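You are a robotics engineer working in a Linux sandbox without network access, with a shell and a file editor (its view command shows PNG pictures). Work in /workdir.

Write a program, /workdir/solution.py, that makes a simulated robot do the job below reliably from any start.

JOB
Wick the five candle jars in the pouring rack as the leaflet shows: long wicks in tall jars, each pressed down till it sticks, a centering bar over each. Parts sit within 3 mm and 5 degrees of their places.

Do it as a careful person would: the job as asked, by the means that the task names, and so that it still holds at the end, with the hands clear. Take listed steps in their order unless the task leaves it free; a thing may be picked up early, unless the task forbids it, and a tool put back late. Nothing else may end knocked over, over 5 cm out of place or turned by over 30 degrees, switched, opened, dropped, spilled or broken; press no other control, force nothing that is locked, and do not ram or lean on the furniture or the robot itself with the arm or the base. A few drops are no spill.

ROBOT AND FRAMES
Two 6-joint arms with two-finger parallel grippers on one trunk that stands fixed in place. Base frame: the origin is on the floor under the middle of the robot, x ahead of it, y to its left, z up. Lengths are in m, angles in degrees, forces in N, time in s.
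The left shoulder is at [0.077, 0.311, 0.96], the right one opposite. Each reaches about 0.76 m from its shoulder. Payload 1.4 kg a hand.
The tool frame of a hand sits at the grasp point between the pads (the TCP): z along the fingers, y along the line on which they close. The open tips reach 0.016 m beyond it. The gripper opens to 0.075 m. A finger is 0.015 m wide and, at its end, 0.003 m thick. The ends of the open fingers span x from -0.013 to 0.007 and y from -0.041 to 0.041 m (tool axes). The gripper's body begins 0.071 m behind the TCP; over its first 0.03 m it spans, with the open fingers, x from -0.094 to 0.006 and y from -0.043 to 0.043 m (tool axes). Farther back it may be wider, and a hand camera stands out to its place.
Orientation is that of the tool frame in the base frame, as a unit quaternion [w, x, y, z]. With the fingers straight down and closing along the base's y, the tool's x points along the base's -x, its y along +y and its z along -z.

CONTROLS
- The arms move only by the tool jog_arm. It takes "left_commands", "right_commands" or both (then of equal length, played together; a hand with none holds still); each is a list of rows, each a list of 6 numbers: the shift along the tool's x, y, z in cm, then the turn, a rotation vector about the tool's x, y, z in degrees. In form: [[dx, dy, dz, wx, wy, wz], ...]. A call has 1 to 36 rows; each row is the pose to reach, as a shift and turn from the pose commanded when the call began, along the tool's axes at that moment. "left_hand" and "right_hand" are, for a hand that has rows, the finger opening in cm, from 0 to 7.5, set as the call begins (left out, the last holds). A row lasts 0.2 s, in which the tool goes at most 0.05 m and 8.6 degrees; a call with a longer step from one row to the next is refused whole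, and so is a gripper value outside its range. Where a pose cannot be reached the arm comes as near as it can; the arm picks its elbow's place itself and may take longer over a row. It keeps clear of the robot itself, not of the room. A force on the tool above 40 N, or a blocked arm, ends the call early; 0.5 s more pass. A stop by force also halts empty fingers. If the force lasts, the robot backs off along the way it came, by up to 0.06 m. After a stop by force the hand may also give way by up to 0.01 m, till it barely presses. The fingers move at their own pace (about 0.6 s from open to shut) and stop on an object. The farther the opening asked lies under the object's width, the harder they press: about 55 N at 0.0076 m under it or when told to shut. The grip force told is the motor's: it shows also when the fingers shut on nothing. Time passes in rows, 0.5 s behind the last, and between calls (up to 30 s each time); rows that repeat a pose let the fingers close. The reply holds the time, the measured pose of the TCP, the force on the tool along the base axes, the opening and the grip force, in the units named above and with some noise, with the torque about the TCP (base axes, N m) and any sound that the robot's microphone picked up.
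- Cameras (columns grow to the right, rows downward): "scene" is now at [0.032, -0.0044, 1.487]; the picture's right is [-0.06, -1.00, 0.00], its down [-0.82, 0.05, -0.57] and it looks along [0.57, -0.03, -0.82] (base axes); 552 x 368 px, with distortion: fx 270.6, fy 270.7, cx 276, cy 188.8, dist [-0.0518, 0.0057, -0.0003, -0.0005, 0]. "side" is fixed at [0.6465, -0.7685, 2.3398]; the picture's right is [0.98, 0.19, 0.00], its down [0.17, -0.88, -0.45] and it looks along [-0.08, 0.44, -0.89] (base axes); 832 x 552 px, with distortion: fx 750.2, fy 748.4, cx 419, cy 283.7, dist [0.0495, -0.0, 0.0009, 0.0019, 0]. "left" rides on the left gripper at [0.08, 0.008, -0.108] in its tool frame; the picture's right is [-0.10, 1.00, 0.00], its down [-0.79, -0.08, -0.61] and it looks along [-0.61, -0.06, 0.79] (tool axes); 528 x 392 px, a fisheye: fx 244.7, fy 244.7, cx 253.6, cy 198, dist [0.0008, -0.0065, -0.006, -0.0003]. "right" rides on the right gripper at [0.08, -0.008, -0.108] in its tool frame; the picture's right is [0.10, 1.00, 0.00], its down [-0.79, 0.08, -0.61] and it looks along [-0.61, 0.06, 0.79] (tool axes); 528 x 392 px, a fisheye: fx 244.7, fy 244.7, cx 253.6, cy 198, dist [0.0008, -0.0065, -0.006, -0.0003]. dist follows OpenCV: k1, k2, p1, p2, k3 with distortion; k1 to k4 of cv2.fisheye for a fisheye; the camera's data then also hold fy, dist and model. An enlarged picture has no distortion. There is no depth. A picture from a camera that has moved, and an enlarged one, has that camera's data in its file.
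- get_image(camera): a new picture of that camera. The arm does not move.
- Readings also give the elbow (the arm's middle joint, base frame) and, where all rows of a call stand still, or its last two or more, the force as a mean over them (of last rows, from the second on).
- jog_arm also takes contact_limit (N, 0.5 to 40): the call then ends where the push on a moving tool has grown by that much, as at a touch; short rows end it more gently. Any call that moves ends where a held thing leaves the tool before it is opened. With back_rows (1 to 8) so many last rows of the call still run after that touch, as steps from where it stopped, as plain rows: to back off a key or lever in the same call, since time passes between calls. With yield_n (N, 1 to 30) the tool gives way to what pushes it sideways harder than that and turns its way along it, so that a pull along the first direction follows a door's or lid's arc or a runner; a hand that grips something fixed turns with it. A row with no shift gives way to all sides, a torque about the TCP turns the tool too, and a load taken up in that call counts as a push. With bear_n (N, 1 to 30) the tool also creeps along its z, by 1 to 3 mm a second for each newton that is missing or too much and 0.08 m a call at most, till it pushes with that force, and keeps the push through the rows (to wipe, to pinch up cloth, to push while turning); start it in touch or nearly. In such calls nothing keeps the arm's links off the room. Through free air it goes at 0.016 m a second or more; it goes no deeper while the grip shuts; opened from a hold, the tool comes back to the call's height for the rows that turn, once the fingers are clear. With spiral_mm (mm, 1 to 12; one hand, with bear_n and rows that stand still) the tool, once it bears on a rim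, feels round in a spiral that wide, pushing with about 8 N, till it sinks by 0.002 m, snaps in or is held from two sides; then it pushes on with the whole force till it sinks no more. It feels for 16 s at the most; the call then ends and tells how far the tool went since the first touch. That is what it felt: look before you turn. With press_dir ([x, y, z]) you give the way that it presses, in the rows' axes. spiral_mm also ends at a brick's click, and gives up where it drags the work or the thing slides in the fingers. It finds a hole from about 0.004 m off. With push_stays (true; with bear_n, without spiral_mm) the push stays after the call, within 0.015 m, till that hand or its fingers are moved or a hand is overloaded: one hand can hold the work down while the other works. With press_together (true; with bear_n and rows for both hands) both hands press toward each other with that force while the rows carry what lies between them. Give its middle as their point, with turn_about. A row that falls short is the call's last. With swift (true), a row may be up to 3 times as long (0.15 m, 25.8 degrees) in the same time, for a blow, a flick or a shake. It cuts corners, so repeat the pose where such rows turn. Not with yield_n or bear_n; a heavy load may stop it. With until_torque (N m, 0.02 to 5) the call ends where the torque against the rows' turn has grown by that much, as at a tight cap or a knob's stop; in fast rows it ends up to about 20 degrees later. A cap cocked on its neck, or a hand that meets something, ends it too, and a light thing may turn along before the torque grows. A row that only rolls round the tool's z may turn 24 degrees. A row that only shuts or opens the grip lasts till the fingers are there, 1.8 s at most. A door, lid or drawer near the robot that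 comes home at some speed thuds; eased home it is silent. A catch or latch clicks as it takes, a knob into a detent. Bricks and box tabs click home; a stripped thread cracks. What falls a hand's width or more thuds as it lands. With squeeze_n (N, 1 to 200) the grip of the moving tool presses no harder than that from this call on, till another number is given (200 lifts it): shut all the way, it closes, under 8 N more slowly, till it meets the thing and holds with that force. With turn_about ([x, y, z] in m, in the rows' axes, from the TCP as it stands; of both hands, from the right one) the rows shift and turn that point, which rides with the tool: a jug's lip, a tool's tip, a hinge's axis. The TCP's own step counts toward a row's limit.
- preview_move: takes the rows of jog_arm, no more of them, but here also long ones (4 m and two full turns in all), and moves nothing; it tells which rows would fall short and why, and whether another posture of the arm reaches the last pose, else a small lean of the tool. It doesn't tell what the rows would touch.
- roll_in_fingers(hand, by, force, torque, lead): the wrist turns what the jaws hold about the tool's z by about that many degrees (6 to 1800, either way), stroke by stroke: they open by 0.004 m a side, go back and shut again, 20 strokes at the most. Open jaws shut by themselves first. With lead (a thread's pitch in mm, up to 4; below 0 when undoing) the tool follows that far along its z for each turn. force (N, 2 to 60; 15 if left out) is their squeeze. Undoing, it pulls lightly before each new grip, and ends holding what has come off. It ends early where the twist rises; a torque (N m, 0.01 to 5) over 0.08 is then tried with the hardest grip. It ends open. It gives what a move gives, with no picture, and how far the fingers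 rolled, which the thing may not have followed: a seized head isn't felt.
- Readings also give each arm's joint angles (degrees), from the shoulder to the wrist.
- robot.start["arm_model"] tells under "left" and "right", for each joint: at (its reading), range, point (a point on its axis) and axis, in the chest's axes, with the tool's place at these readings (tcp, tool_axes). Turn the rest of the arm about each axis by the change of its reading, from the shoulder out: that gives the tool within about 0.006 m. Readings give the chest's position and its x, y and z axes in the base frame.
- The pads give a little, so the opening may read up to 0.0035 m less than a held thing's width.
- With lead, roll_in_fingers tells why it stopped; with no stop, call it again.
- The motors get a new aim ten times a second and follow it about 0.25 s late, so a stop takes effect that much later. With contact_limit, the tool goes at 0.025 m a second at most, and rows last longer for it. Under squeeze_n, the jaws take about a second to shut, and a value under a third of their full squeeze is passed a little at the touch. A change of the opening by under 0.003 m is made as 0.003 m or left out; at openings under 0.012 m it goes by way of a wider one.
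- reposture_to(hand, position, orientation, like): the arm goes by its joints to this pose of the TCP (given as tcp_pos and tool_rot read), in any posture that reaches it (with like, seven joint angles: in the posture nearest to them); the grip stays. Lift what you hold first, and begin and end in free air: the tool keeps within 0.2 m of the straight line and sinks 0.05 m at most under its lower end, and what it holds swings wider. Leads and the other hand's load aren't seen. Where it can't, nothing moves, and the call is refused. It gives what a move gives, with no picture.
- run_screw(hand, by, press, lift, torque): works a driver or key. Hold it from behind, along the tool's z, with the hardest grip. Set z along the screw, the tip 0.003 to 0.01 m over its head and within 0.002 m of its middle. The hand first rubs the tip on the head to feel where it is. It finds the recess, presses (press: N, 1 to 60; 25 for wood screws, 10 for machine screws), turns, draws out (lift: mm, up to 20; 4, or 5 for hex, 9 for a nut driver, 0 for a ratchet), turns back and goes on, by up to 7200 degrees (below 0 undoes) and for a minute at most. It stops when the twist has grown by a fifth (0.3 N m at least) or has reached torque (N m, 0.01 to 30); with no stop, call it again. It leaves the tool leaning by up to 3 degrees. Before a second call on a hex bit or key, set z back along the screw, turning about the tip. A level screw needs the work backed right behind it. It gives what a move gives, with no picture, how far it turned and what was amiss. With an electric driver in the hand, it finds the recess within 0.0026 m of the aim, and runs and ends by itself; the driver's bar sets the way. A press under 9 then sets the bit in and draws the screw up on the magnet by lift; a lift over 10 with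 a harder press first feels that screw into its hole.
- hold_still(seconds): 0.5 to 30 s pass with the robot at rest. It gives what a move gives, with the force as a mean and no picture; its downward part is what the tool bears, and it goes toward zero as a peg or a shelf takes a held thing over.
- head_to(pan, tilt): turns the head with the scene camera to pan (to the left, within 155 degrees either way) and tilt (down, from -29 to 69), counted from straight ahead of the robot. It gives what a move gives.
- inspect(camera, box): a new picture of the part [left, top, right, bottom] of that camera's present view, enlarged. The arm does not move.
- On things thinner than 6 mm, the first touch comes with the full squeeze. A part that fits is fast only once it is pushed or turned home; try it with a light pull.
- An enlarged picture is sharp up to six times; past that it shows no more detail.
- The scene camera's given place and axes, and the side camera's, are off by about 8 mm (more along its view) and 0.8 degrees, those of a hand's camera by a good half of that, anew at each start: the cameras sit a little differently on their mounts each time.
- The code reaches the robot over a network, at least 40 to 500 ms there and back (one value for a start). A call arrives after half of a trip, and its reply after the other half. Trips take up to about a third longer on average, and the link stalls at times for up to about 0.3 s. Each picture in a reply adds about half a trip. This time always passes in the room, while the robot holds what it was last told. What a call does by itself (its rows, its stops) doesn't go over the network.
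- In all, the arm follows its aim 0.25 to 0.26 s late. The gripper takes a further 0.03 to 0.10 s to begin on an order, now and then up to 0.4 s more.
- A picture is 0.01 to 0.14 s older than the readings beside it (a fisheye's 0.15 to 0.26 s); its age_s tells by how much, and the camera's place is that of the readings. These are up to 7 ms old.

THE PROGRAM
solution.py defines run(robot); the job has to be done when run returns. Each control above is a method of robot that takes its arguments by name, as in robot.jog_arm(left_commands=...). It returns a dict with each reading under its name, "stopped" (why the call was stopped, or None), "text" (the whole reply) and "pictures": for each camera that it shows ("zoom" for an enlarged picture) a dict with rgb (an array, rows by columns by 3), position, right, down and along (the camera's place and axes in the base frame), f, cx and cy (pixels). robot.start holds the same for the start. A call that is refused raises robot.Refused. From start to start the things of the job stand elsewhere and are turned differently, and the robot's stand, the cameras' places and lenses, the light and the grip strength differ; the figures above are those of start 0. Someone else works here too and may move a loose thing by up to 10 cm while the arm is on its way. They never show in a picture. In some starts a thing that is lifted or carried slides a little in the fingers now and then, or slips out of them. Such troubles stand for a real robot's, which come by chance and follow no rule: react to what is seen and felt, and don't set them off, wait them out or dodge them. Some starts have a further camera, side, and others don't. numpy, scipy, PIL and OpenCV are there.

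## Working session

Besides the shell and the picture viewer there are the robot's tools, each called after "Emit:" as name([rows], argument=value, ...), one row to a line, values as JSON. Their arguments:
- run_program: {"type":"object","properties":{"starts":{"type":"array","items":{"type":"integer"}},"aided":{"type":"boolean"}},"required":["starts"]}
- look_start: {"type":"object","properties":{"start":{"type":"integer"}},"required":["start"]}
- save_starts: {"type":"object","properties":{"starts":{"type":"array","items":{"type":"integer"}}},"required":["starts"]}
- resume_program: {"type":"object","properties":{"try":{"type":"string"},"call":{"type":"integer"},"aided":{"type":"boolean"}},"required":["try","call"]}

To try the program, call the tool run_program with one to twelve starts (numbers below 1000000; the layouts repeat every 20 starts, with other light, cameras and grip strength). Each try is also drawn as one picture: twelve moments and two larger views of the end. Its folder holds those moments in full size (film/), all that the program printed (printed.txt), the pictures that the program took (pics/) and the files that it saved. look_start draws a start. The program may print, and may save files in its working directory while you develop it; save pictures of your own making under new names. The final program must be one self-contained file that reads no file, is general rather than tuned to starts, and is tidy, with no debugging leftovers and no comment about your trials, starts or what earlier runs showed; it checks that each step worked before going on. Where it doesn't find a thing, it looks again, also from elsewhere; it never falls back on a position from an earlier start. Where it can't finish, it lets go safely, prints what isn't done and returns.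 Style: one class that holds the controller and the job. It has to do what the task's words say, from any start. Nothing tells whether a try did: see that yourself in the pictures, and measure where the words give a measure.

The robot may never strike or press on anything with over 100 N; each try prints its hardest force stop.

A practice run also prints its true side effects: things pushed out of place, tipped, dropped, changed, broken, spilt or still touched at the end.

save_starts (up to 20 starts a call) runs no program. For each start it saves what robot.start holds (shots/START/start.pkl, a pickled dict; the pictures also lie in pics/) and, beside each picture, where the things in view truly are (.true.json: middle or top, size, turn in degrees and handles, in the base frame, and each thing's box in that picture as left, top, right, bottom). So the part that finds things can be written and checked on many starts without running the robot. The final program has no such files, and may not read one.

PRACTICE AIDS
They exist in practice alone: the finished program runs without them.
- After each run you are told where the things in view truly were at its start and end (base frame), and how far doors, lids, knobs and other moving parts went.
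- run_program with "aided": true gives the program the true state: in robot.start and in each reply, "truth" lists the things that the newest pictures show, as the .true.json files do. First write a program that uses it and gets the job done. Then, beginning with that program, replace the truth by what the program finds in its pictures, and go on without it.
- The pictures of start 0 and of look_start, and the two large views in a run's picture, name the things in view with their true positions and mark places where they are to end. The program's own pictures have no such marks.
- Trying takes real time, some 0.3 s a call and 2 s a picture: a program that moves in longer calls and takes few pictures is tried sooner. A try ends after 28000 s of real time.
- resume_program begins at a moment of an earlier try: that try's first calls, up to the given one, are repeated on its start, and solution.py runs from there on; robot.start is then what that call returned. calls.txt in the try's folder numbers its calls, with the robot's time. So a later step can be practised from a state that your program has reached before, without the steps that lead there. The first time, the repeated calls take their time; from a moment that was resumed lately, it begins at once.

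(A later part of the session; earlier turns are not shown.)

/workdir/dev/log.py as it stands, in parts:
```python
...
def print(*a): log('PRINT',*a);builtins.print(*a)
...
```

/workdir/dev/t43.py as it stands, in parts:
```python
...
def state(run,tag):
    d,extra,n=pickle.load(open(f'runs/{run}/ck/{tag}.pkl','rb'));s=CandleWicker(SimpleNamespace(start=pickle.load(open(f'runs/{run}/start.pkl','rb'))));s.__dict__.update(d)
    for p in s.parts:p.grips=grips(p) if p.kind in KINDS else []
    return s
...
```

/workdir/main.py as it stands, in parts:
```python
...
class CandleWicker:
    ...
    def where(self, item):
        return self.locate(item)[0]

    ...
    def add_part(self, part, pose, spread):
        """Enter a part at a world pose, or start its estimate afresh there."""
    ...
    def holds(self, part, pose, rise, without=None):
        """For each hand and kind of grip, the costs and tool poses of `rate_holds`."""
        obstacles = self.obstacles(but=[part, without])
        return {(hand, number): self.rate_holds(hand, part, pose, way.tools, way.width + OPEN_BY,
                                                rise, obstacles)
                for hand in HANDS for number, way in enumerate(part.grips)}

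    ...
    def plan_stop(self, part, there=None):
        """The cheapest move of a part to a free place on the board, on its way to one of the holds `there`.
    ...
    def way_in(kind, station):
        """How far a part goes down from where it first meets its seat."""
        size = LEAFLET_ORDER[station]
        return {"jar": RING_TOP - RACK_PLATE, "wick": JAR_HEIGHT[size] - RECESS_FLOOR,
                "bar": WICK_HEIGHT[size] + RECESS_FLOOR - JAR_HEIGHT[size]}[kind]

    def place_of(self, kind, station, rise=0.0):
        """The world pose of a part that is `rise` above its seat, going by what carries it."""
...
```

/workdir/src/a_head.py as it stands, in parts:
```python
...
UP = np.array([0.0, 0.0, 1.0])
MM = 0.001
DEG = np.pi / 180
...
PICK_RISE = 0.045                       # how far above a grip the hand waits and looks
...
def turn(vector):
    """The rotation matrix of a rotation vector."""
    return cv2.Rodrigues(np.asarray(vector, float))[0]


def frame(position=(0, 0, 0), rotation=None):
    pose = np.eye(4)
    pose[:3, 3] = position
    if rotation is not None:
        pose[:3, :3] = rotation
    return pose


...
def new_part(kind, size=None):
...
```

```bash
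cd /workdir; grep -nE "^(FILL|FAILURE|PRINT|END|CRASH|INJECT|  PLAN|  LOSE|  FORGET|  CHANGED|    ENTER)" runs/023_start1390/out.txt | cut -c1-190 | head -120
```

```text
95:    ENTER bar 0.85 (360.0 -318.9 749.9) t0.1 y89.5
97:    ENTER bar 0.81 (252.8 -324.2 750.0) t0.0 y17.0
106:    ENTER bar 0.80 (450.5 -268.1 750.0) t0.0 y44.7
108:    ENTER bar 0.78 (499.0 -351.7 750.0) t0.0 y115.8
128:    ENTER tall wick 0.74 (296.9 -42.9 749.6) t0.4 y99.3
130:    ENTER tall wick 0.82 (296.5 -97.5 750.0) t0.1 y-146.2
133:    ENTER tall jar 0.59 (240.1 68.0 750.5) t0.4 y-72.9
144:    ENTER short wick 0.88 (298.9 120.6 750.0) t0.1 y80.8
146:    ENTER short wick 0.83 (298.1 66.4 750.2) t0.1 y75.3
148:    ENTER short jar 0.78 (210.7 191.3 749.8) t22.1 y0.9
150:    ENTER bar 0.80 (371.7 121.0 750.1) t0.1 y78.3
152:    ENTER short wick 0.70 (297.6 11.7 750.1) t0.0 y144.1
171:    ENTER short jar 0.78 (514.6 273.6 750.0) t0.0 y66.1
173:    ENTER tall jar 0.67 (449.0 366.3 745.7) t16.3 y-90.6
187:    ENTER short jar 0.74 (231.1 349.2 750.1) t0.1 y-118.2
244:FILL jar 0 [744s t290]
245:  PLAN left short jar at (515.2 273.4 750.0) t0.0 y66.1 cost 1.9 width 50 tool (510.0 275.7 790.5) head-24 lean-40 side0  0s
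359:PRINT the short jar is in place at ring 1
361:FILL jar 2 [856s t361]
362:  PLAN left short jar at (231.2 349.1 750.1) t0.1 y-118.2 cost 0.3 width 50 tool (230.2 352.7 788.4) head-73 lean5 side-0  1s
473:PRINT the short jar is in place at ring 3
475:INJECT lay short jar (228.1 -187.6 774.8) t90.0 y112.5
510:FAILURE ('jar', 4) RuntimeError("the right hand doesn't get to its place") align:1239 < pick:1972 < work:2343
511:PRINT the right hand doesn't get to its place
516:INJECT lay short jar (228.1 -187.6 774.8) t90.0 y112.5
587:INJECT laid, axis (0.9 0.4 -0.0)
588:INJECT flip
590:FILL jar 4 [1104s t527]
591:  PLAN right short jar at (272.8 -168.0 774.9) t89.9 y112.3 cost 8.8 width 50 tool (238.2 -183.6 778.9) head23 lean0 side15 stop (296.8 -154.8 774.8) t90.0 y0.0 7s
667:  PLAN right short jar at (293.8 -154.9 774.8) t89.8 y178.9 cost 3.6 width 50 tool (292.0 -193.9 780.3) head-90 lean33 side15  1s
831:  CHANGED short jar (437.1 125.9 757.9) t0.0 y-120.6 -> short jar (437.1 125.9 805.9) t180.0 y-120.6
852:FAILURE ('jar', 4) RuntimeError("the short jar doesn't sit well") insert:2214 < fill:2245 < work:2343
853:PRINT the short jar doesn't sit well
865:FILL jar 4 [1409s t718]
866:  PLAN left short jar at (437.2 125.5 805.5) t178.7 y-120.6 cost 15.2 width 50 tool (437.2 126.6 799.1) head89 lean54 side0 stop (250.3 -154.4 774.8) t90.0 y0.0 6s
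934:  PLAN right short jar at (248.8 -156.4 774.9) t89.8 y-0.2 cost 3.1 width 50 tool (248.7 -189.4 780.6) head-90 lean35 side0  0s
1049:PRINT the short jar is in place at ring 5
1051:FILL jar 1 [1607s t854]
1052:  PLAN left tall jar at (449.9 366.2 745.6) t16.3 y-90.6 cost 0.4 width 50 tool (450.1 376.0 798.5) head89 lean-14 side0  1s
1174:PRINT the tall jar is in place at ring 2
1176:INJECT lay tall jar (368.1 7.3 774.8) t90.0 y-45.0
1240:INJECT laid, axis (-0.8 -0.6 -0.0)
1241:INJECT lose
1242:  LOSE tall jar [1799s t984]
1243:  FORGET tall jar [1799s t984]
1256:  LOSE tall wick [1809s t992]
1257:  FORGET tall wick [1809s t992]
1264:    ENTER tall jar 0.70 (318.2 -32.0 775.0) t89.8 y-135.1
1340:    ENTER tall wick 0.61 (224.8 -73.0 759.1) t96.3 y88.4
1352:FILL jar 3 [1924s t1078]
1353:  PLAN left tall jar at (318.1 -32.2 774.9) t89.8 y-135.1 cost 5.8 width 50 tool (353.6 3.1 780.3) head45 lean25 side0  1s
1466:  CHANGED tall jar (436.2 48.9 758.1) t0.4 y-150.2 -> tall jar (436.0 48.5 824.1) t179.6 y-150.2
1486:FAILURE ('jar', 3) RuntimeError("the tall jar doesn't sit well") insert:2214 < fill:2245 < work:2343
1487:PRINT the tall jar doesn't sit well
1499:FILL jar 3 [2052s t1166]
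1500:  PLAN right tall jar at (436.0 48.8 823.5) t179.8 y-150.2 cost 12.8 width 50 tool (438.8 44.0 810.0) head120 lean-60 side-0 stop (296.8 -211.8 774.8) t90.0 y180.0 6s
1568:  PLAN left tall jar at (298.8 -210.8 774.7) t89.7 y-0.9 cost 6.6 width 50 tool (299.8 -153.4 776.5) head-91 lean-30 side0 stop (253.5 194.5 750.0) t0.0 y0.0 1s
1646:  PLAN left tall jar at (255.6 193.3 750.0) t0.0 y151.0 cost 0.0 width 50 tool (256.6 197.2 806.0) head-104 lean-0 side-0  0s
1769:PRINT the tall jar is in place at ring 4
1772:FILL wick 0 [2358s t1354]
1773:  PLAN right short wick at (297.8 11.8 749.9) t0.1 y144.1 cost 0.2 width 3 tool (297.5 9.0 818.5) head84 lean10 side0  2s
1884:PRINT the short wick is in place at ring 1
1886:FILL wick 2 [2497s t1430]
1887:  PLAN right short wick at (298.1 66.9 750.1) t0.0 y75.3 cost 0.2 width 3 tool (295.4 66.8 818.7) head0 lean10 side0  1s
1996:PRINT the short wick is in place at ring 3
1998:FILL wick 4 [2612s t1502]
1999:  PLAN left short wick at (298.6 121.9 750.3) t0.0 y80.8 cost 0.2 width 3 tool (298.2 119.1 818.9) head81 lean10 side0  0s
2118:PRINT the short wick is in place at ring 5
2120:FILL wick 1 [2740s t1580]
2121:  PLAN right tall wick at (296.2 -98.0 750.1) t0.0 y-146.2 cost 0.1 width 3 tool (298.3 -99.8 836.7) head139 lean10 side-0  1s
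2245:PRINT the tall wick is in place at ring 2
2247:FILL wick 3 [2875s t1656]
2248:  LOSE tall wick [2878s t1656]
2249:  FORGET tall wick [2878s t1656]
2250:FAILURE ('wick', 3) RuntimeError('no hand can bring a tall wick to its place') plan_move:1892 < fill:2242 < work:2343
2251:PRINT no hand can bring a tall wick to its place
2261:    ENTER tall wick 0.73 (291.9 -31.8 759.4) t96.1 y49.3
2275:FILL wick 3 [2901s t1675]
2276:  LOSE tall wick [2905s t1675]
2277:  FORGET tall wick [2905s t1675]
2278:FAILURE ('wick', 3) RuntimeError('no hand can bring a tall wick to its place') plan_move:1892 < fill:2242 < work:2343
2279:PRINT no hand can bring a tall wick to its place
2289:    ENTER tall wick 0.72 (292.3 -31.6 759.7) t95.9 y48.9
2300:FILL wick 3 [2926s t1692]
2301:  LOSE tall wick [2928s t1692]
2302:  FORGET tall wick [2928s t1692]
2303:FAILURE ('wick', 3) RuntimeError('no hand can bring a tall wick to its place') plan_move:1892 < fill:2242 < work:2343
2304:PRINT no hand can bring a tall wick to its place
2314:    ENTER tall wick 0.68 (292.3 -31.7 759.6) t96.0 y49.5
2324:FILL wick 3 [2949s t1711]
2325:  LOSE tall wick [2951s t1711]
2326:  FORGET tall wick [2951s t1711]
2327:FAILURE ('wick', 3) RuntimeError('no hand can bring a tall wick to its place') plan_move:1892 < fill:2242 < work:2343
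2328:PRINT no hand can bring a tall wick to its place
2338:    ENTER tall wick 0.75 (292.1 -31.7 759.6) t96.0 y48.9
2349:FILL wick 3 [2974s t1730]
2350:  LOSE tall wick [2978s t1730]
2351:  FORGET tall wick [2978s t1730]
2352:FAILURE ('wick', 3) RuntimeError('no hand can bring a tall wick to its place') plan_move:1892 < fill:2242 < work:2343
2353:PRINT no hand can bring a tall wick to its place
2363:    ENTER tall wick 0.71 (292.1 -31.7 759.6) t96.0 y49.7
2373:FILL wick 3 [2998s t1751]
2374:  LOSE tall wick [3002s t1751]
2375:  FORGET tall wick [3002s t1751]
2376:FAILURE ('wick', 3) RuntimeError('no hand can bring a tall wick to its place') plan_move:1892 < fill:2242 < work:2343
2377:PRINT no hand can bring a tall wick to its place
2387:    ENTER tall wick 0.76 (291.9 -31.7 759.6) t96.0 y49.6
2397:FILL wick 3 [3019s t1766]
2398:  LOSE tall wick [3022s t1766]
2399:  FORGET tall wick [3022s t1766]
2400:FAILURE ('wick', 3) RuntimeError('no hand can bring a tall wick to its place') plan_move:1892 < fill:2242 < work:2343
2401:PRINT no hand can bring a tall wick to its place
2411:    ENTER tall wick 0.78 (292.1 -31.7 759.7) t95.9 y49.6
2425:FILL bar 0 [3040s t1781]
2426:  PLAN right bar at (359.5 -318.8 749.9) t0.1 y89.4 cost 0.4 width 66 tool (357.5 -318.8 768.9) head-1 lean-0 side-0  1s
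2578:PRINT the bar is in place at ring 1
2580:FILL bar 2 [3179s t1865]
2581:  PLAN right bar at (372.0 121.0 749.7) t0.2 y78.0 cost 0.9 width 66 tool (373.9 120.7 768.7) head168 lean0 side0  1s
2738:PRINT the bar is in place at ring 3
2740:FILL bar 4 [3305s t1952]
```

```bash
cd /workdir; cat src/g_plan.py; cat dev/t43.py; ls runs/023_start1390/ck
```

```text
    # ------------------------------------------------------------ planning

    def rate_holds(self, hand, part, pose, tools, opening, rise, obstacles):
        """For each grip: the cost of holding the part with it at `pose`, and the tool's pose."""
        options = (pose @ symmetries(part))[None] @ tools[:, None]
        flat = options.reshape(-1, 4, 4)
        cost = np.full(len(flat), np.inf)
        index = np.nonzero(flat[:, 2, 2] < -np.cos(75 * DEG))[0]
        room = np.minimum(self.joints_for(hand, flat[index])[1],
                          self.joints_for(hand, shifted(flat[index], UP * rise))[1])
        held = part.parent in HANDS     # then its grip may have turned out a little unlike the plan
        grace, fine = 2 * MM * held, room > 2.5 * DEG * (not held)
        index, room = index[fine], room[fine]
        corners = hand_corners(opening)
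        above, around = self.room_gaps(carry(flat[index], corners), pose[0, 3])
        tips = corners[:, 2] > 0
        gap = np.minimum(above[:, ~tips].min(1), around.min(1))
        fine = (above[:, tips].min(1) > 1.2 * MM - 2 * grace) & (gap > 3 * MM - grace)
        index, room = index[fine], room[fine]
        gap = np.minimum(gap[fine], hand_gaps(flat[index], opening, obstacles, 0.016))
        arm, lean = self.arms[hand], np.arccos(-flat[index, 2, 2].clip(-1, 1))
        unseen = hidden_by_stand((flat[index] @ arm.mount)[:, :3, 3], pose[:3, 3] - [0.015, 0, 0])
        across = np.abs(np.arctan2(*(pose[:3, 3] - arm.points[0])[1::-1]))
        cost[index] = np.where(gap > 2.5 * MM - grace, 0, np.inf) + (
            2 * np.maximum(1 - room / (12 * DEG), 0) ** 2 + 5 * np.maximum(1 - gap / 0.016, 0) ** 3
            + (lean / (50 * DEG)) ** 2 + 2 * unseen + max(across / DEG - 60, 0) / 8)
        for side, tool in self.mishaps:
            change = np.abs(flat - tool)[:, :3]
            cost += 1.5 * (side == hand) * (change[..., :3].max((1, 2)) < 0.4) * (change[..., 3].max(1) < 0.03)
        cost = cost.reshape(options.shape[:2])
        best = cost.argmin(1)
        return cost.min(1), options[np.arange(len(best)), best]

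    def holds(self, part, pose, rise, without=None):
        """For each hand and kind of grip, the costs and tool poses of `rate_holds`."""
        obstacles = self.obstacles(but=[part, without])
        return {(hand, number): self.rate_holds(hand, part, pose, way.tools, way.width + OPEN_BY,
                                                rise, obstacles)
                for hand in HANDS for number, way in enumerate(part.grips)}

    @staticmethod
    def best_move(part, first, second):
        """The cheapest way to take a part with one of the first holds to one of the second."""
        (hand, number), total = min(((key, first[key][0] + second[key][0] + part.grips[key[1]].cost)
                                     for key in first), key=lambda option: option[1].min())
        best = total.argmin()
        return SimpleNamespace(part=part, cost=total[best], hand=hand, width=part.grips[number].width,
                               tool=first[hand, number][1][best], stop=None)

    def free_spots(self, part, count):
        """Places on the board with room to put a part down, the handiest first."""
        grid = np.array(list(itertools.product(np.linspace(-1, 1, 12), np.linspace(-1, 1, 30), [0])))
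        spots = carry(self.where(self.board), grid * (np.r_[BOARD_HALF, 0] - 0.04))
        others = self.obstacles(but=[part, self.board])
        room = cKDTree(others[:, :2]).query(spots[:, :2])[0] - np.abs(part.skin[:, :2]).max()
        reach = np.max([np.linalg.norm((spots - arm.points[0])[:, :2], axis=1)
                        for arm in self.arms.values()], axis=0)
        score = np.minimum(room, 0.045) - 0.25 * np.maximum(reach - 0.45, 0)
        chosen = []
        for spot in spots[np.argsort(-score)][room[np.argsort(-score)] > 0.012]:
            if len(chosen) < count and all(np.linalg.norm(spot - other) > 0.045 for other in chosen):
                chosen.append(spot)
        return chosen

    def laid_down(self, part, attitude):
        """Poses in which a part could be put down on the board, turned as `attitude`."""
        upright = attitude[2, 2] > 0.999
        yaws = [0] if upright and part.round else np.arange(0, 180 if upright else 360, 22.5) * DEG
        return [resting(part, turn(UP * yaw) @ attitude, spot) for spot in self.free_spots(part, 5) for yaw in yaws]

    def plan_stop(self, part, there=None):
        """The cheapest move of a part to a free place on the board, on its way to one of the holds `there`.

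        It is put down upright if it can be. Else it is put down less far turned, at a place
        from which it can be turned on; a bar may be let go a little early, to tip the rest of the way.
        """
        here, best = self.holds(part, self.where(part), PICK_RISE), None
        for roll in ROLLS[part.kind]:
            further = roll - tilt_of(self.where(part)) / DEG
            if further > 45 or (best is not None and np.isfinite(best.cost)):
                break
            onward = {}
            for short in (0, 15) if part.kind == "bar" and further < -45 else (0,):
                for stop in self.laid_down(part, turn([(roll + short) * DEG, 0, 0])):
                    halfway = self.holds(part, stop, PICK_RISE)
                    after = self.holds(part, settled(part, stop), PICK_RISE) if short else halfway
                    rest = STOP_COST + short / 15 + (self.best_move(part, after, there).cost if there else 0)
                    move = self.best_move(part, here, halfway)
                    move.cost, move.stop = move.cost + rest, stop
                    best = move if best is None or move.cost < best.cost else best
                    for key, (cost, _) in halfway.items():
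                        onward[key] = (np.minimum(onward.get(key, [np.inf])[0], cost + rest), None)
            there = onward
        return best

    def plan_move(self, kind, station):
        """The next move that brings a part to a station: straight there, or to the board first.

        If there is none, the move takes another part out of the way.
        """
        goal, rise = self.place_of(kind, station), self.way_in(kind, station) + 0.02
        parts, strays = self.spares(kind, station), self.strays(station)
        for stray in strays:
            if len(strays) == 1 and any(stray is part for part in parts):
                parts = strays
            elif np.isfinite((move := self.plan_stop(stray)).cost):
                return move
        ends = [self.holds(part, goal, rise) for part in parts]
        moves = [self.best_move(part, self.holds(part, self.where(part), PICK_RISE), there)
                 for part, there in zip(parts, ends)]
        reachable = any(np.isfinite(cost).any() for cost, _ in ends[0].values())
        for part, there in zip(parts, ends):
            if reachable and min(move.cost for move in moves) > STOP_COST + 1 + 2 * (len(moves) > len(parts)):
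                moves.append(self.plan_stop(part, there))
        best = min(moves, key=lambda move: move.cost)
        if np.isfinite(best.cost):
            return best
        for part in parts:
            for other in self.blockers(part, *((self.where(part), PICK_RISE) if reachable else (goal, rise))):
                if np.isfinite((move := self.plan_stop(other)).cost):
                    return move
        self.lose(parts[0])     # it may have been misjudged: find it anew
        raise RuntimeError(f"no hand can bring a {parts[0].name} to its place")

    def blockers(self, part, pose, rise):
        """The loose parts that cost most of the ways to hold a part at a pose, the worst first."""
        def ways(without):
            return sum(np.isfinite(cost).sum() for cost, _ in self.holds(part, pose, rise, without).values())

        now = ways(None)
        gains = [(ways(other) - now, other) for other in self.loose_parts()
                 if other is not part and np.linalg.norm((self.where(other) - pose)[:3, 3]) < 0.15]
        return [other for gain, other in sorted(gains, key=lambda option: -option[0]) if gain > 0.2 * now]

    def spares(self, kind, station):
        """The loose parts that would do for a station."""
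        return [part for part in self.loose_parts() if part.name == name_of(kind, LEAFLET_ORDER[station])]

    def strays(self, station):
        """The loose parts that lie in or on a station, the highest first."""
        middle = carry(self.where(self.rack), ring_seat(station))
        return sorted((part for part in self.loose_parts()
                       if np.linalg.norm((self.outline_of(part) - middle)[:, :2], axis=1).min() < RING_MOUTH),
                      key=lambda part: -self.outline_of(part)[:, 2].max())

    @staticmethod
    def seat(kind, station):
        """Where a part of this kind belongs, in the frame of the rack."""
        height = {"jar": 0, "wick": RECESS_FLOOR, "bar": JAR_HEIGHT[LEAFLET_ORDER[station]] - BAR_UNDERSIDE}
        return level_frame(ring_seat(station) + UP * (RACK_PLATE + height[kind]), np.pi / 2)

    @staticmethod
    def way_in(kind, station):
        """How far a part goes down from where it first meets its seat."""
        size = LEAFLET_ORDER[station]
        return {"jar": RING_TOP - RACK_PLATE, "wick": JAR_HEIGHT[size] - RECESS_FLOOR,
                "bar": WICK_HEIGHT[size] + RECESS_FLOOR - JAR_HEIGHT[size]}[kind]

    def place_of(self, kind, station, rise=0.0):
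        """The world pose of a part that is `rise` above its seat, going by what carries it."""
        pose, placed = shifted(self.where(self.rack) @ self.seat(kind, station), UP * rise), self.stations[station]
        if kind == "wick":
            pose[:2, 3] = self.where(placed["jar"])[:2, 3]
        if kind == "bar":
            wick = self.where(placed["wick"])
            along = min(pose[2, 3] + BAR_UNDERSIDE - wick[2, 3], placed["wick"].height)
            pose[:2, 3] = carry(wick, UP * along)[:2]
        return pose

    def seat_error(self, part, station):
        """How far a part is shifted, and turned, from its place at a station."""
        seat = self.where(self.rack) @ self.seat(part.kind, station)
        return extent(twist_between(seat @ nearest_spin(part, inverse(seat) @ self.where(part)), self.where(part)))

    def has_entered(self, part, station):
        """Whether a part is so near its place at a station that it needn't be lifted again."""
        return all(self.seat_error(part, station) < (6 * MM, 25 * DEG if part.kind == "bar" else 6 * DEG))
import sys,glob;sys.path[:0]=['dev','.']
from vw import *
def state(run,tag):
    d,extra,n=pickle.load(open(f'runs/{run}/ck/{tag}.pkl','rb'));s=CandleWicker(SimpleNamespace(start=pickle.load(open(f'runs/{run}/start.pkl','rb'))));s.__dict__.update(d)
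    for p in s.parts:p.grips=grips(p) if p.kind in KINDS else []
    return s
def tags(run):return sorted(int(f.split('/')[-1][:-4]) for f in glob.glob(f'runs/{run}/ck/[0-9]*.pkl'))
if __name__=='__main__':
  rng=np.random.default_rng(0);tot=Counter()
  for run in sys.argv[1:]:
    for tag in tags(run):
        s=state(run,tag)
        if sum(map(len,s.stations))>=4:break
    jar=[p for p in s.loose_parts() if p.kind=='jar'][0];line=''
    for k in range(16):
        spot=carry(s.where(s.board),[rng.uniform(-.15,.1),rng.uniform(-.4,.42),0]);yaw=rng.uniform(0,360)
        pose=resting(jar,turn(UP*yaw*DEG)@turn([np.pi/2,0,0]),spot)
        if cKDTree(s.obstacles(but=[jar,s.board])).query(carry(pose,jar.skin))[0].min()<.005:continue
        s.add_part(jar,pose,[MM]*3+[DEG]*3);got=[]
        s.travel=lambda h,t:got.append(h);s.reconsider=lambda *a:None;s.close_up=lambda *a:None
        t=time.time();s.check_way_up(jar);tot[bool(got)]+=1
        line+=f' {got[0][0] if got else "NO(%d,%d,%d)"%(spot[0]*1000,spot[1]*1000,yaw_of(pose@frame(rotation=turn([0,-np.pi/2,0])))/DEG)}'
    print(run,line,f'{time.time()-t:.1f}s')
  print(tot)
1033.pkl
1096.pkl
1116.pkl
1199.pkl
1252.pkl
140.pkl
186.pkl
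203.pkl
238.pkl
350.pkl
431.pkl
483.pkl
512.pkl
605.pkl
730.pkl
775.pkl
80.pkl
819.pkl
869.pkl
920.pkl
931.pkl
938.pkl
944.pkl
951.pkl
958.pkl
964.pkl
973.pkl
survey.pkl
```

```bash
cd /workdir; grep -n "^def " src/a_head.py | tr '\n' ';' | cut -c1-3000; echo; sed -n '/^def wick_grips/,/^def bar_grips/p' src/a_head.py; sed -n '/^def new_part/,/^def /p' src/a_head.py
```

```text
88:def unit(v):;92:def turn(vector):;97:def frame(position=(0, 0, 0), rotation=None):;105:def inverse(pose):;109:def carry(pose, points):;114:def nudged(pose, twist):;119:def shifted(poses, shift):;125:def twist_between(start, end):;130:def between(start, end, shift, angle):;137:def waypoints(legs, extra):;142:def capped(vector, length):;146:def lever(arm):;153:def twice(rotation):;157:def tilt_of(pose):;161:def yaw_of(pose):;165:def level_frame(position, yaw=0.0):;169:def tool_frame(position, heading, lean):;174:def way_out(tool):;179:def extent(twist):;184:def convex(corners):;190:def block(xs, ys, zs):;194:def finger(side):;213:def hand_solids(opening, camera=True):;220:def hand_gaps(tools, opening, points, most=0.02):;236:def hand_corners(opening):;240:def hidden_by_solid(eye, points, planes, margin):;251:def hidden_by_stand(eyes, points):;258:def hidden_by_tube(eye, points, inner, outer, low, high):;271:def hidden_by_part(part, eye, points, own):;289:def ring_seat(index):;297:def circle_edge(radius, z, count, rounding=0.0, outward=0.0, upward=1.0, middle=(0, 0, 0)):;305:def line_edge(start, end, count, rounding=0.0, faces=((0, 0, 0), (0, 0, 0))):;311:def rod_edges(radius, low, high, count):;315:def block_edges(low, high, spacing):;326:def rack_edges():;337:def board_edges():;341:def jar_edges(height):;353:def wick_edges(height):;361:def bar_edges():;374:def numbered(edges):;382:def finger_edges(opening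):;392:def outline(edges, eye):;405:def surface_points(kind, height):;421:def colour_points(kind, height):;434:def name_of(kind, size):;438:def new_part(kind, size=None):;452:def symmetries(part):;458:def nearest_spin(part, pose):;464:def attitudes(kind, fallen):;473:def resting(part, attitude, spot):;479:def settled(part, pose):;489:def grips(part):;515:def arm_geometry(start, hand):;530:def forward(arm, joints):;541:def backward(arm, poses):;

def new_part(kind, size=None):
    height = {"jar": JAR_HEIGHT.get(size), "wick": WICK_HEIGHT.get(size),
              "bar": BAR_TOP, "rack": RING_TOP, "board": 0.0}[kind]
    edges = {"jar": lambda: jar_edges(height), "wick": lambda: wick_edges(height),
             "bar": bar_edges, "rack": rack_edges, "board": board_edges}[kind]()
    name = name_of(kind, size)
    part = SimpleNamespace(kind=kind, size=size, name=name, height=height, edges=numbered(edges),
                           skin=surface_points(kind, height), swatch=colour_points(kind, height),
                           warmth=WARMTH.get(name) or WARMTH[kind], round=kind in ("jar", "wick"),
                           weight=JAR_WEIGHT[size] if kind == "jar" else 0.0)
    part.grips = grips(part) if kind in KINDS else []
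    return part


def symmetries(part):
```

```bash
cd /workdir; export OMP_NUM_THREADS=1; sed -n 464,513p src/a_head.py; grep -n "def room_gaps" -A16 src/e_move.py; grep -n "def obstacles" -A14 src/e_move.py; cat > dev/t61.py <<'E'
import sys;sys.path[:0]=['dev','.']
from t43 import *
s=state('023_start1390',931)
for p in s.parts:print(p.name,p.lost,np.round(s.where(p)[:3,3]*1000),np.round(s.where(p)[:3,2],2))
E
python dev/t61.py; sed -n 2245,2262p runs/023_start1390/out.txt | cut -c1-160
```

```text
def attitudes(kind, fallen):
    """The ways in which a part may stand, or lie if `fallen`: rolls about its x axis and yaws to try."""
    standing, lying = {
        "jar": ([(0, [0]), (18, range(0, 360, 36))], [(90, range(0, 360, 15)), (180, [0])]),
        "wick": ([(0, [0])], [(96, range(0, 360, 4))]),
        "bar": ([(0, range(0, 180, 6)), (180, range(0, 180, 6))], [(90, range(0, 360, 6))])}[kind]
    return standing + lying * fallen


def resting(part, attitude, spot):
    """The pose of a part, turned as `attitude`, that lies on a level top with its middle over `spot`."""
    lowest = (part.skin @ attitude.T)[:, 2].min()
    return frame(spot - UP * lowest - attitude[:, 2] * [1, 1, 0] * part.height / 2, attitude)


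def settled(part, pose):
    """The pose into which a part tips when it is let go on the board in this one."""
    tilt = tilt_of(pose)
    roll = min(np.array(ROLLS[part.kind]) * DEG, key=lambda roll: abs(roll - tilt))
    attitude = turn(unit(np.cross(UP, pose[:3, 2])) * (roll - tilt)) @ pose[:3, :3]
    if not part.round:
        attitude = turn(np.cross(attitude[:, 0], unit(attitude[:, 0] * [1, 1, 0]))) @ attitude
    return resting(part, attitude, np.array([*carry(pose, UP * part.height / 2)[:2], BOARD]))


def grips(part):
    """Ways to hold a part: the tool's pose in the part's frame, the width held and a cost."""
    if part.kind == "jar":
        spots = [(UP * z, 0, 2 * JAR_RADIUS, 0.004, cost)
                 for z, cost in ((part.height - 0.014, 0), (part.height - 0.008, 0.5), (0.012, 2))]
    elif part.kind == "wick":
        spots = [(UP * (part.height - depth), 0, 2 * WICK_RADIUS, along, cost)
                 for depth, along, cost in ((0.011, 0.005, 0), (0.012, 0.0135, 1.5), (0.03, 0.013, 2))]
    else:
        middle, (length, width) = (BAR_UNDERSIDE + BAR_TOP) / 2, 2 * np.array(BAR_HALF)
        places = [((x, 0, middle), 0, width, cost) for x, cost in ((0, 0), (-0.013, 0.8), (0.013, 0.8))]
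        places += [(UP * z, np.pi / 2, length, cost) for z, cost in ((middle, 0.4), (BAR_UNDERSIDE, 0.8))]
        spots = [(point, heading, span, along, cost + extra) for point, heading, span, cost in places
                 for along, extra in ((0.0100, 0), (0.0125, 0.3), (0.0145, 0.8))]
    ways = []
    for point, heading, width, along, cost in spots:
        pad = frame([(0.016 - along) / 3, 0, -along])
        tools = np.array([tool_frame(point, heading, lean) @ pad
                          for lean in np.arange(-180, 180, 5) * DEG])
        tools = tools[hand_gaps(tools, width + 0.012, part.skin) > 0.004]
        ways.append(SimpleNamespace(tools=tools, width=width, cost=cost))
    return ways


# ---------------------------------------------------------------- arm kinematics
114:    def room_gaps(self, points, farthest):
115-        """How far points stay above the bench, and from what stands behind it and the robot's body.
116-
117-        Nothing is taken to stand close behind `farthest`, the x of a place that is known to be free.
118-        """
119-        floor, back = BOARD, 0.57 if self.rack is None else self.where(self.rack)[0, 3] + 0.07
120-        if self.board is not None:
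121-            pose = self.where(self.board)
122-            over = (np.abs(carry(inverse(pose), points)[..., :2]) < np.array(BOARD_HALF) + 2 * MM).all(-1)
123-            floor, back = np.where(over, BOARD, TABLE), pose[0, 3] + BOARD_HALF[0] + 0.02
124-        (x, y, z), shoulder = np.moveaxis(points, -1, 0), self.arms["left"].points[0]
125-        return z - floor, np.min([max(back, farthest + 0.043) + 0.2 * (z - BOARD) - x,
126-                                  np.maximum(x - STAND_FRONT, z - STAND_TOP),
127-                                  np.hypot(x - shoulder[0], np.abs(y) - shoulder[1]) - SHOULDER_RADIUS], axis=0)
128-
129-    def path_gaps(self, hand, path, obstacles):
130-        """How far the hand, and what it holds, stay from everything at each pose of a path."""
108:    def obstacles(self, but=()):
109-        """Surface points of all known things, save the given and the held ones."""
110-        return np.vstack([np.zeros((0, 3))] + [
111-            self.outline_of(part) for part in self.parts
112-            if part.parent not in HANDS and not any(part is other for other in but)])
113-
114-    def room_gaps(self, points, farthest):
115-        """How far points stay above the bench, and from what stands behind it and the robot's body.
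116-
117-        Nothing is taken to stand close behind `farthest`, the x of a place that is known to be free.
118-        """
119-        floor, back = BOARD, 0.57 if self.rack is None else self.where(self.rack)[0, 3] + 0.07
120-        if self.board is not None:
121-            pose = self.where(self.board)
122-            over = (np.abs(carry(inverse(pose), points)[..., :2]) < np.array(BOARD_HALF) + 2 * MM).all(-1)
PRINT the tall wick is in place at ring 2
CHECKPOINT 920 call 920
FILL wick 3 [2875s t1656]
  LOSE tall wick [2878s t1656]
  FORGET tall wick [2878s t1656]
FAILURE ('wick', 3) RuntimeError('no hand can bring a tall wick to its place') plan_move:1892 < fill:2242 < work:2343
PRINT no hand can bring a tall wick to its place
CHECKPOINT 920 call 920
  SEARCH_PATCH (225.1 -73.1 750.0) ['tall wick'] 1 [2878s]
  TRAVEL right (262.8 -104.7 1006.0) head150 lean-10 side0 [2878s t1656]
    jog right n11  t1663 at (264.5 -103.2 1006.9) lag (1.9 1.6 0.8) (0.1 -0.3 -0.3) F (2.0 0.4 2.8) w 0.0168 
    jog right n1 {'right_hand': 7.5} t1664 at (262.5 -103.8 1006.9) lag (-0.5 0.7 0.7) (0.0 0.1 -0.1) F (0.0 0.0 -0.5) w 0.075 
    view 255 right f277 grain 0.029 call 923
  look_over right (225.1 -73.1 750.0) 
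      rack: True q0.78/s1/v0.29 d (-0.0 0.1 -0.0) (-0.0 0.0 0.1) now (436.3 -29.8 749.8) t0.2 y89.5
    view 256 right f936 grain 0.013 call 924
    ENTER tall wick 0.73 (291.9 -31.8 759.4) t96.1 y49.3
    view 257 right f1280 grain 0.013 call 925Traceback (most recent call last):
  File "/workdir/dev/t61.py", line 4, in <module>
    for p in s.parts:print(p.name,p.lost,np.round(s.where(p)[:3,3]*1000),np.round(s.where(p)[:3,2],2))
                                  ^^^^^^
AttributeError: 'types.SimpleNamespace' object has no attribute 'lost'
```

```bash
cd /workdir; export OMP_NUM_THREADS=1; cat > dev/t61.py <<'E'
import sys;sys.path[:0]=['dev','.']
from t43 import *
s=state('023_start1390',931)
print(list(s.__dict__))
for p in s.parts:print(p.name,np.round(s.where(p)[:3,3]*1000),np.round(s.where(p)[:3,2],2))
w=new_part('wick','tall')
yaw=49.3*DEG
pose=frame([.2919,-.0318,.7594],turn(UP*(yaw+np.pi/2))@turn([96*DEG,0,0]));print(pose[:3,2])
s.add_part(w,pose,[MM]*3+[DEG]*3)
h=s.holds(w,s.where(w),PICK_RISE)
for k,(c,t) in h.items():print(k,np.isfinite(c).sum(),len(c),np.nonzero(np.isfinite(c))[0],np.round(c[np.isfinite(c)],1))
e=s.holds(w,s.place_of('wick',3),s.way_in('wick',3)+.02)
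for k,(c,t) in e.items():print(k,np.isfinite(c).sum(),len(c),np.nonzero(np.isfinite(c))[0])
m=s.plan_stop(w,e);print(m.cost)
E
python dev/t61.py; grep -n "^ROLLS\|^STOP_COST" src/a_head.py; python dev/vw.py 023_start1390 255 256
```

```text
['robot', 'reply', 'random', 'parts', 'rack', 'board', 'stations', 'models', 'given_up', 'looked_at', 'leads', 'fallen', 'doubted', 'attempt', 'mishaps', 'failures', 'sounds', 'arms', 'unrest', 'state', 'covariance']
rack [436. -30. 750.] [0. 0. 1.]
board [380. -28. 750.] [0. 0. 1.]
bar [ 359. -319.  750.] [-0.  0.  1.]
bar [ 252. -324.  750.] [-0.  0.  1.]
bar [ 450. -268.  750.] [0. 0. 1.]
bar [ 498. -351.  750.] [-0.  0.  1.]
tall wick [ 436. -108.  763.] [-0. -0.  1.]
short wick [438. 127. 763.] [-0. -0.  1.]
short wick [436. -29. 763.] [-0.  0.  1.]
short jar [438. 127. 758.] [0. 0. 1.]
bar [372. 121. 750.] [-0.  0.  1.]
short wick [ 435. -186.  763.] [-0.  0.  1.]
short jar [ 436. -186.  758.] [-0.  0.  1.]
tall jar [ 436. -108.  758.] [0. 0. 1.]
short jar [436. -29. 758.] [-0.  0.  1.]
tall jar [437.  49. 758.] [0. 0. 1.]
[ 0.65  0.75 -0.1 ]
('left', 0) 0 56 [] []
('left', 1) 0 58 [] []
('left', 2) 0 59 [] []
('right', 0) 0 56 [] []
('right', 1) 0 58 [] []
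('right', 2) 0 59 [] []
('left', 0) 29 56 [ 9 10 11 12 13 14 15 16 17 18 19 20 21 22 23 25 26 27 28 29 30 31 32 33 34 35 36 37 38]
('left', 1) 28 58 [11 12 13 14 15 16 17 18 19 20 21 22 23 24 26 27 28 29 30 31 32 33 34 35 36 37 38 39]
('left', 2) 20 59 [19 20 21 22 23 24 25 26 27 28 29 30 31 32 33 34 35 36 37 38]
('right', 0) 27 56 [ 9 10 11 12 13 14 15 16 17 18 19 20 21 22 26 27 28 29 30 31 32 33 34 35 36 37 38]
('right', 1) 25 58 [11 12 13 14 15 16 17 18 19 20 21 22 23 28 29 30 31 32 33 34 35 36 37 38 39]
('right', 2) 18 59 [19 20 21 22 23 24 25 28 29 30 31 32 33 34 35 36 37 38]
inf
46:ROLLS = {"jar": (0, 90, 180), "wick": (0, 96), "bar": (0, 90, 180)}     # tilts (degrees) at which they rest
65:STOP_COST = 2.5                         # of putting a part down on the way
```

View /workdir/v/a.png

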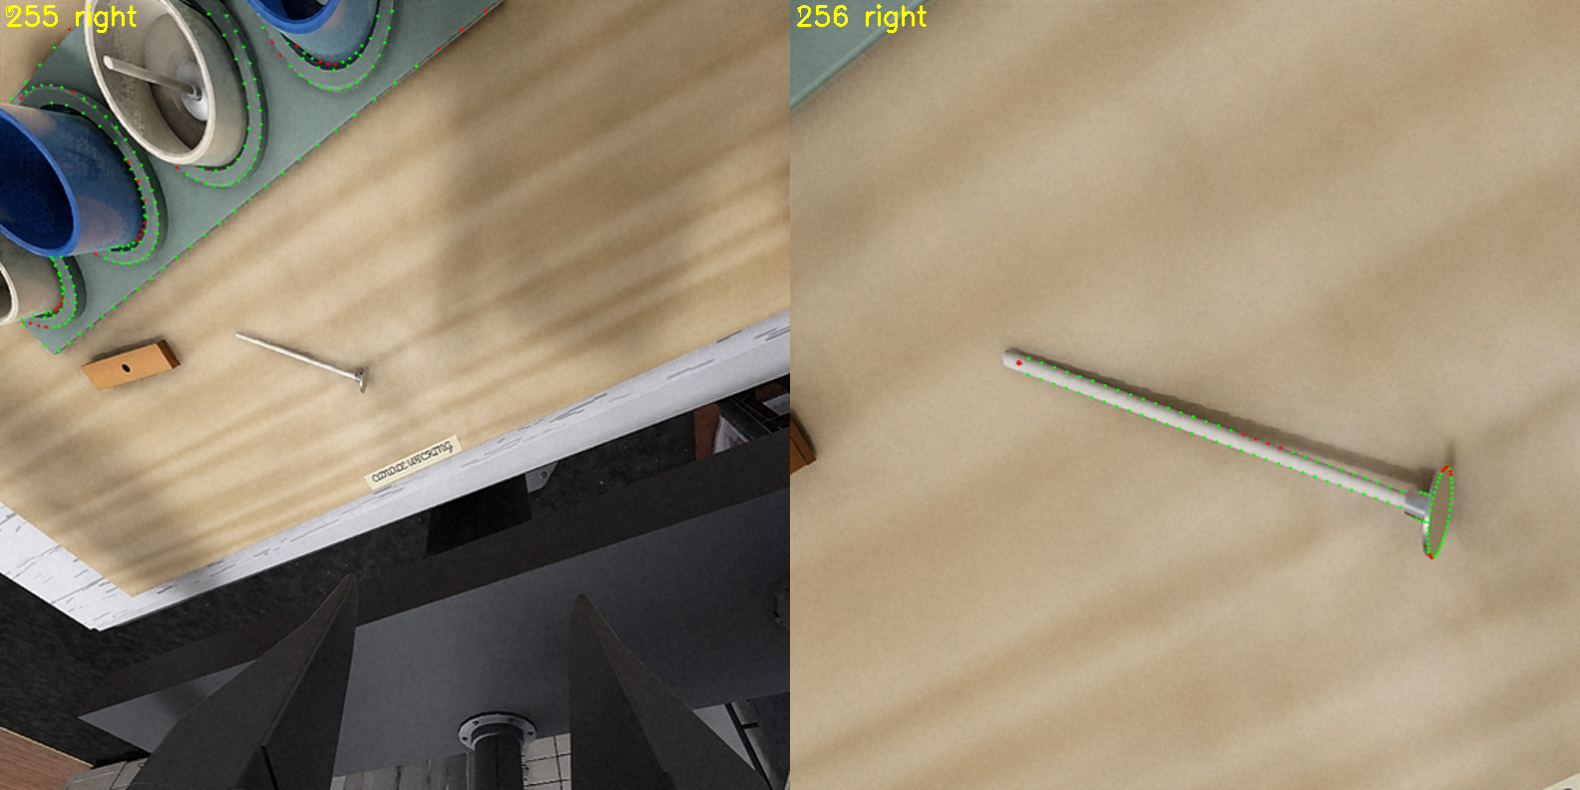

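```bash
cd /workdir; sed -n 14,86p src/a_head.py; sed -n '/^def surface_points/,/^def colour/p' src/a_head.py; grep -n "def enter" -A32 src/f_find.py
```

```text
import cv2
import numpy as np
from scipy.ndimage import gaussian_filter1d
from scipy.spatial import ConvexHull, cKDTree
from scipy.spatial.transform import Rotation

HANDS = ("left", "right")
OTHER = {"left": "right", "right": "left"}
JOINTS = [0, 1, 3, 4, 5, 6]             # the six joints among the seven readings
UP = np.array([0.0, 0.0, 1.0])
MM = 0.001
DEG = np.pi / 180

# Sizes (m). Each part's origin is the middle of its foot (the board's, of its top), z up.
BOARD, BOARD_THICKNESS, BOARD_HALF = 0.75, 0.011, (0.168, 0.378)
TABLE = BOARD - BOARD_THICKNESS
RACK_HALF = (0.195, 0.039)
RACK_PLATE, RACK_PITCH, RING_TOP = 0.008, 0.078, 0.02
RING_OUTER, RING_MOUTH, RING_INNER, RING_INNER_TOP = 0.0329, 0.0274, 0.0255, 0.018
JAR_RADIUS, JAR_WALL, JAR_FLOOR = 0.025, 0.0031, 0.009
RING_BEVEL, LIP_BEVEL, BASE_BEVEL, TIP_BEVEL = 0.0007, 0.0013, 0.002, 0.0008
RECESS_MOUTH, RECESS_RADIUS, RECESS_FLOOR = 0.0124, 0.0094, 0.006       # takes the wick's tab
JAR_HEIGHT = {"short": 0.048, "tall": 0.066}
JAR_WEIGHT = {"short": 1.0, "tall": 1.2}                                # N
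WICK_HEIGHT = {"short": 0.074, "tall": 0.092}
WICK_RADIUS, TAB_RADIUS, TAB_THICKNESS = 0.0015, 0.009, 0.001
COLLAR_RADIUS, COLLAR_FOOT, COLLAR_TOP = 0.0026, 0.003, 0.006
BAR_HALF = (0.033, 0.008)
BAR_UNDERSIDE, BAR_TOP, BAR_HOLE, BAR_BEVEL = 0.005, 0.013, 0.00225, 0.00015
FOOT_INNER, FOOT_CHAMFER = 0.0259, 0.0014
KINDS = ("jar", "wick", "bar")          # in the order of the leaflet's steps
LEAFLET_ORDER = ("short", "tall", "short", "tall", "short")     # of the jars along the rack
ROLLS = {"jar": (0, 90, 180), "wick": (0, 96), "bar": (0, 90, 180)}     # tilts (degrees) at which they rest
STATION_ORDER = (0, 2, 4, 1, 3)         # low jars first: that leaves the hand most room
STAND_FRONT, STAND_TOP, SHOULDER_RADIUS = 0.16, 0.862, 0.06     # the robot's own body

# The range of each thing's colour, as the logarithm of red over blue.
WARMTH = {"rack": (-0.25, 0.18), "board": (0.22, 0.75), "tall jar": (-1.6, -0.18), "short jar": (0.09, 0.42),
          "wick": (-0.25, 0.24), "bar": (0.58, 1.4)}
FAIR_FIT, SURE_FIT = 0.5, 0.75          # shares of a model's edges found in a picture
NUDGE, SLIDE = (2.5 * MM, 3 * DEG), (6 * MM, 10 * DEG)   # how far a part may move unnoticed
LENS_FIELD = np.array([205, 185])       # pixels about a hand camera's axis that are worth enlarging
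OPEN_BY = 0.014                         # the open fingers' room around a part
PICK_RISE = 0.045                       # how far above a grip the hand waits and looks
LEAST_BEND = 18 * DEG                   # of an elbow
PRESS_FORCES = (5, 10, 14, 17, 20, 23, 26, 29)      # N, raised till a wick sticks
GIVE = 0.33 * MM                        # per N: how far a pressing hand bends beyond what its motors tell
SNAP, POP = "snap", "pop"               # the sounds of a wick that sticks, and of one that comes off
# How a part is lowered into the mouth of its seat: how far, in what steps, and how exactly.
ENTRY = {"jar": (MM, 3 * MM, 0.8 * MM), "wick": (3 * MM, 4 * MM, 1.2 * MM), "bar": (5 * MM, 1.5 * MM, 0.6 * MM)}
PATIENCE = 7                            # failed tries at one step of the job
STOP_COST = 2.5                         # of putting a part down on the way

# A finger in the tool frame, its pad at y = 0: the edges that its hand's camera sees, and
# sections (z, x of its back, thickness) from the tip to the root.
FINGER_OUTER_EDGE = np.array([(5.44, 2.83, 15), (5.71, 7.69, -13.3), (5.73, 22.55, -49)]) * MM
FINGER_BACK_EDGE = np.array([(-17.85, 0.06, 0), (-45.1, 1.88, -30)]) * MM
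FINGER_TIP_EDGE = np.array([(4.25, 0.6, 16), (4.25, 1.4, 16)]) * MM
FINGER_SECTIONS = np.array([(16.3, -4, 3), (-13.3, -31, 8), (-34, -51, 17), (-49, -88, 23),
                            (-73, -94, 24)]) * MM

# An arm's share of the filter's state, and how well each entry is known at first.
OFFSET, SAG, BASE, TIP, MOUNT, PLAY = (slice(0, 6), slice(6, 10), slice(10, 16),
                                       slice(16, 19), slice(19, 25), slice(25, 31))
PLAY_SPREAD = np.array([0.5 * MM] * 3 + [0.1 * DEG] * 3)
ARM_SPREAD = np.r_[np.array([1, 1.2, 1.2, 3, 2.5, 3]) * DEG, np.array([0.8, 1.0, 1.6, 2]) * DEG,
                   [12 * MM] * 3, [0.3 * DEG] * 3, [0.6 * MM] * 3,
                   [4.5 * MM] * 3, [0.5 * DEG] * 3, PLAY_SPREAD]
STIFFNESS = np.array([80, 80, 80, 12, 10, 10])          # of the joints, N m per radian
USUAL_SAG = np.array([2.3, -2.0, 5.5, 6.5]) * DEG       # per metre of lever


# ---------------------------------------------------------------- geometry
def surface_points(kind, height):
    """Points on a part's surface, for keeping clear of it."""
    if kind == "jar":
        rings = [circle_edge(JAR_RADIUS, z, 24) for z in np.linspace(0, height, 6)]
    elif kind == "wick":
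        rings = [circle_edge(TAB_RADIUS, 0, 8), line_edge((0, 0, 0), UP * (height + 0.003), 16)]
    elif kind == "bar":
        rings = block_edges((-BAR_HALF[0], -BAR_HALF[1], 0), (*BAR_HALF, BAR_TOP), 0.008)
    elif kind == "board":
        rings = [edge for edge in board_edges() if edge[0, 2] > -1e-6]
    else:
        rings = [circle_edge(RING_OUTER, height, 24, middle=ring_seat(k)) for k in range(5)]
        rings += block_edges((-RACK_HALF[0], -RACK_HALF[1], 0), (*RACK_HALF, RACK_PLATE), 0.015)
    return np.vstack(rings)[:, :3]


def colour_points(kind, height):
223:    def enter(self, hand, fit, belief):
224-        """Enter a newly found part."""
225-        part = copy.copy(fit.part)
226-        part.sure = belief > SURE_FIT - 0.05 and tilt_of(fit.pose) < 30 * DEG
227-        if not part.sure:
228-            self.looked_at.append((fit.pose[:3, 3], unit(fit.pose[:3, 3] - fit.camera[:3, 3])))
229-        self.add_part(part, fit.pose, 2 * np.sqrt(np.diag(fit.spread)))
230-        self.absorb(hand, part, fit)
231-        self.rest_on_bench(part)
232-        if part.round:          # its spin is free: set it so that its y axis is level
233-            level = inverse(part.pose)[:2, 2]
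234-            part.pose = part.pose @ level_frame((0, 0, 0), np.arctan2(level[1], level[0]))
235-        return part
236-
237-    def verify(self, part):
238-        """Look at a doubtful find from other sides. Forget it if it isn't there, or no hand gets near it."""
239-        middle, doubts, near = np.array([*self.where(part)[:2, 3], BOARD]), 0, False
240-        part.sure = True
241-        for hand in self.hands_for(middle) * 2:
242-            view = self.look_over(hand, middle, (0.06, 0.06), (0.3, 0.36))
243-            fit = view and self.fit_known(view, part, slack=np.diag(np.repeat(NUDGE, 3)))
244-            near = near or view is not None
245-            if fit and fit.share > 0.6:
246-                self.claim_edges(view, [other for other in self.parts if other is not part])
247-                if merit(view, fit) > FAIR_FIT and self.track(view, part):
248-                    self.reconsider(self.close_up(hand, part), part)
249-                    self.check_way_up(part)
250-                    self.rest_on_bench(part)
251-                    return
252-                doubts += 1 + (merit(view, fit) < 0.35)
253-                if doubts > 1:
254-                    break
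255-        if doubts > 1 or not near:
```

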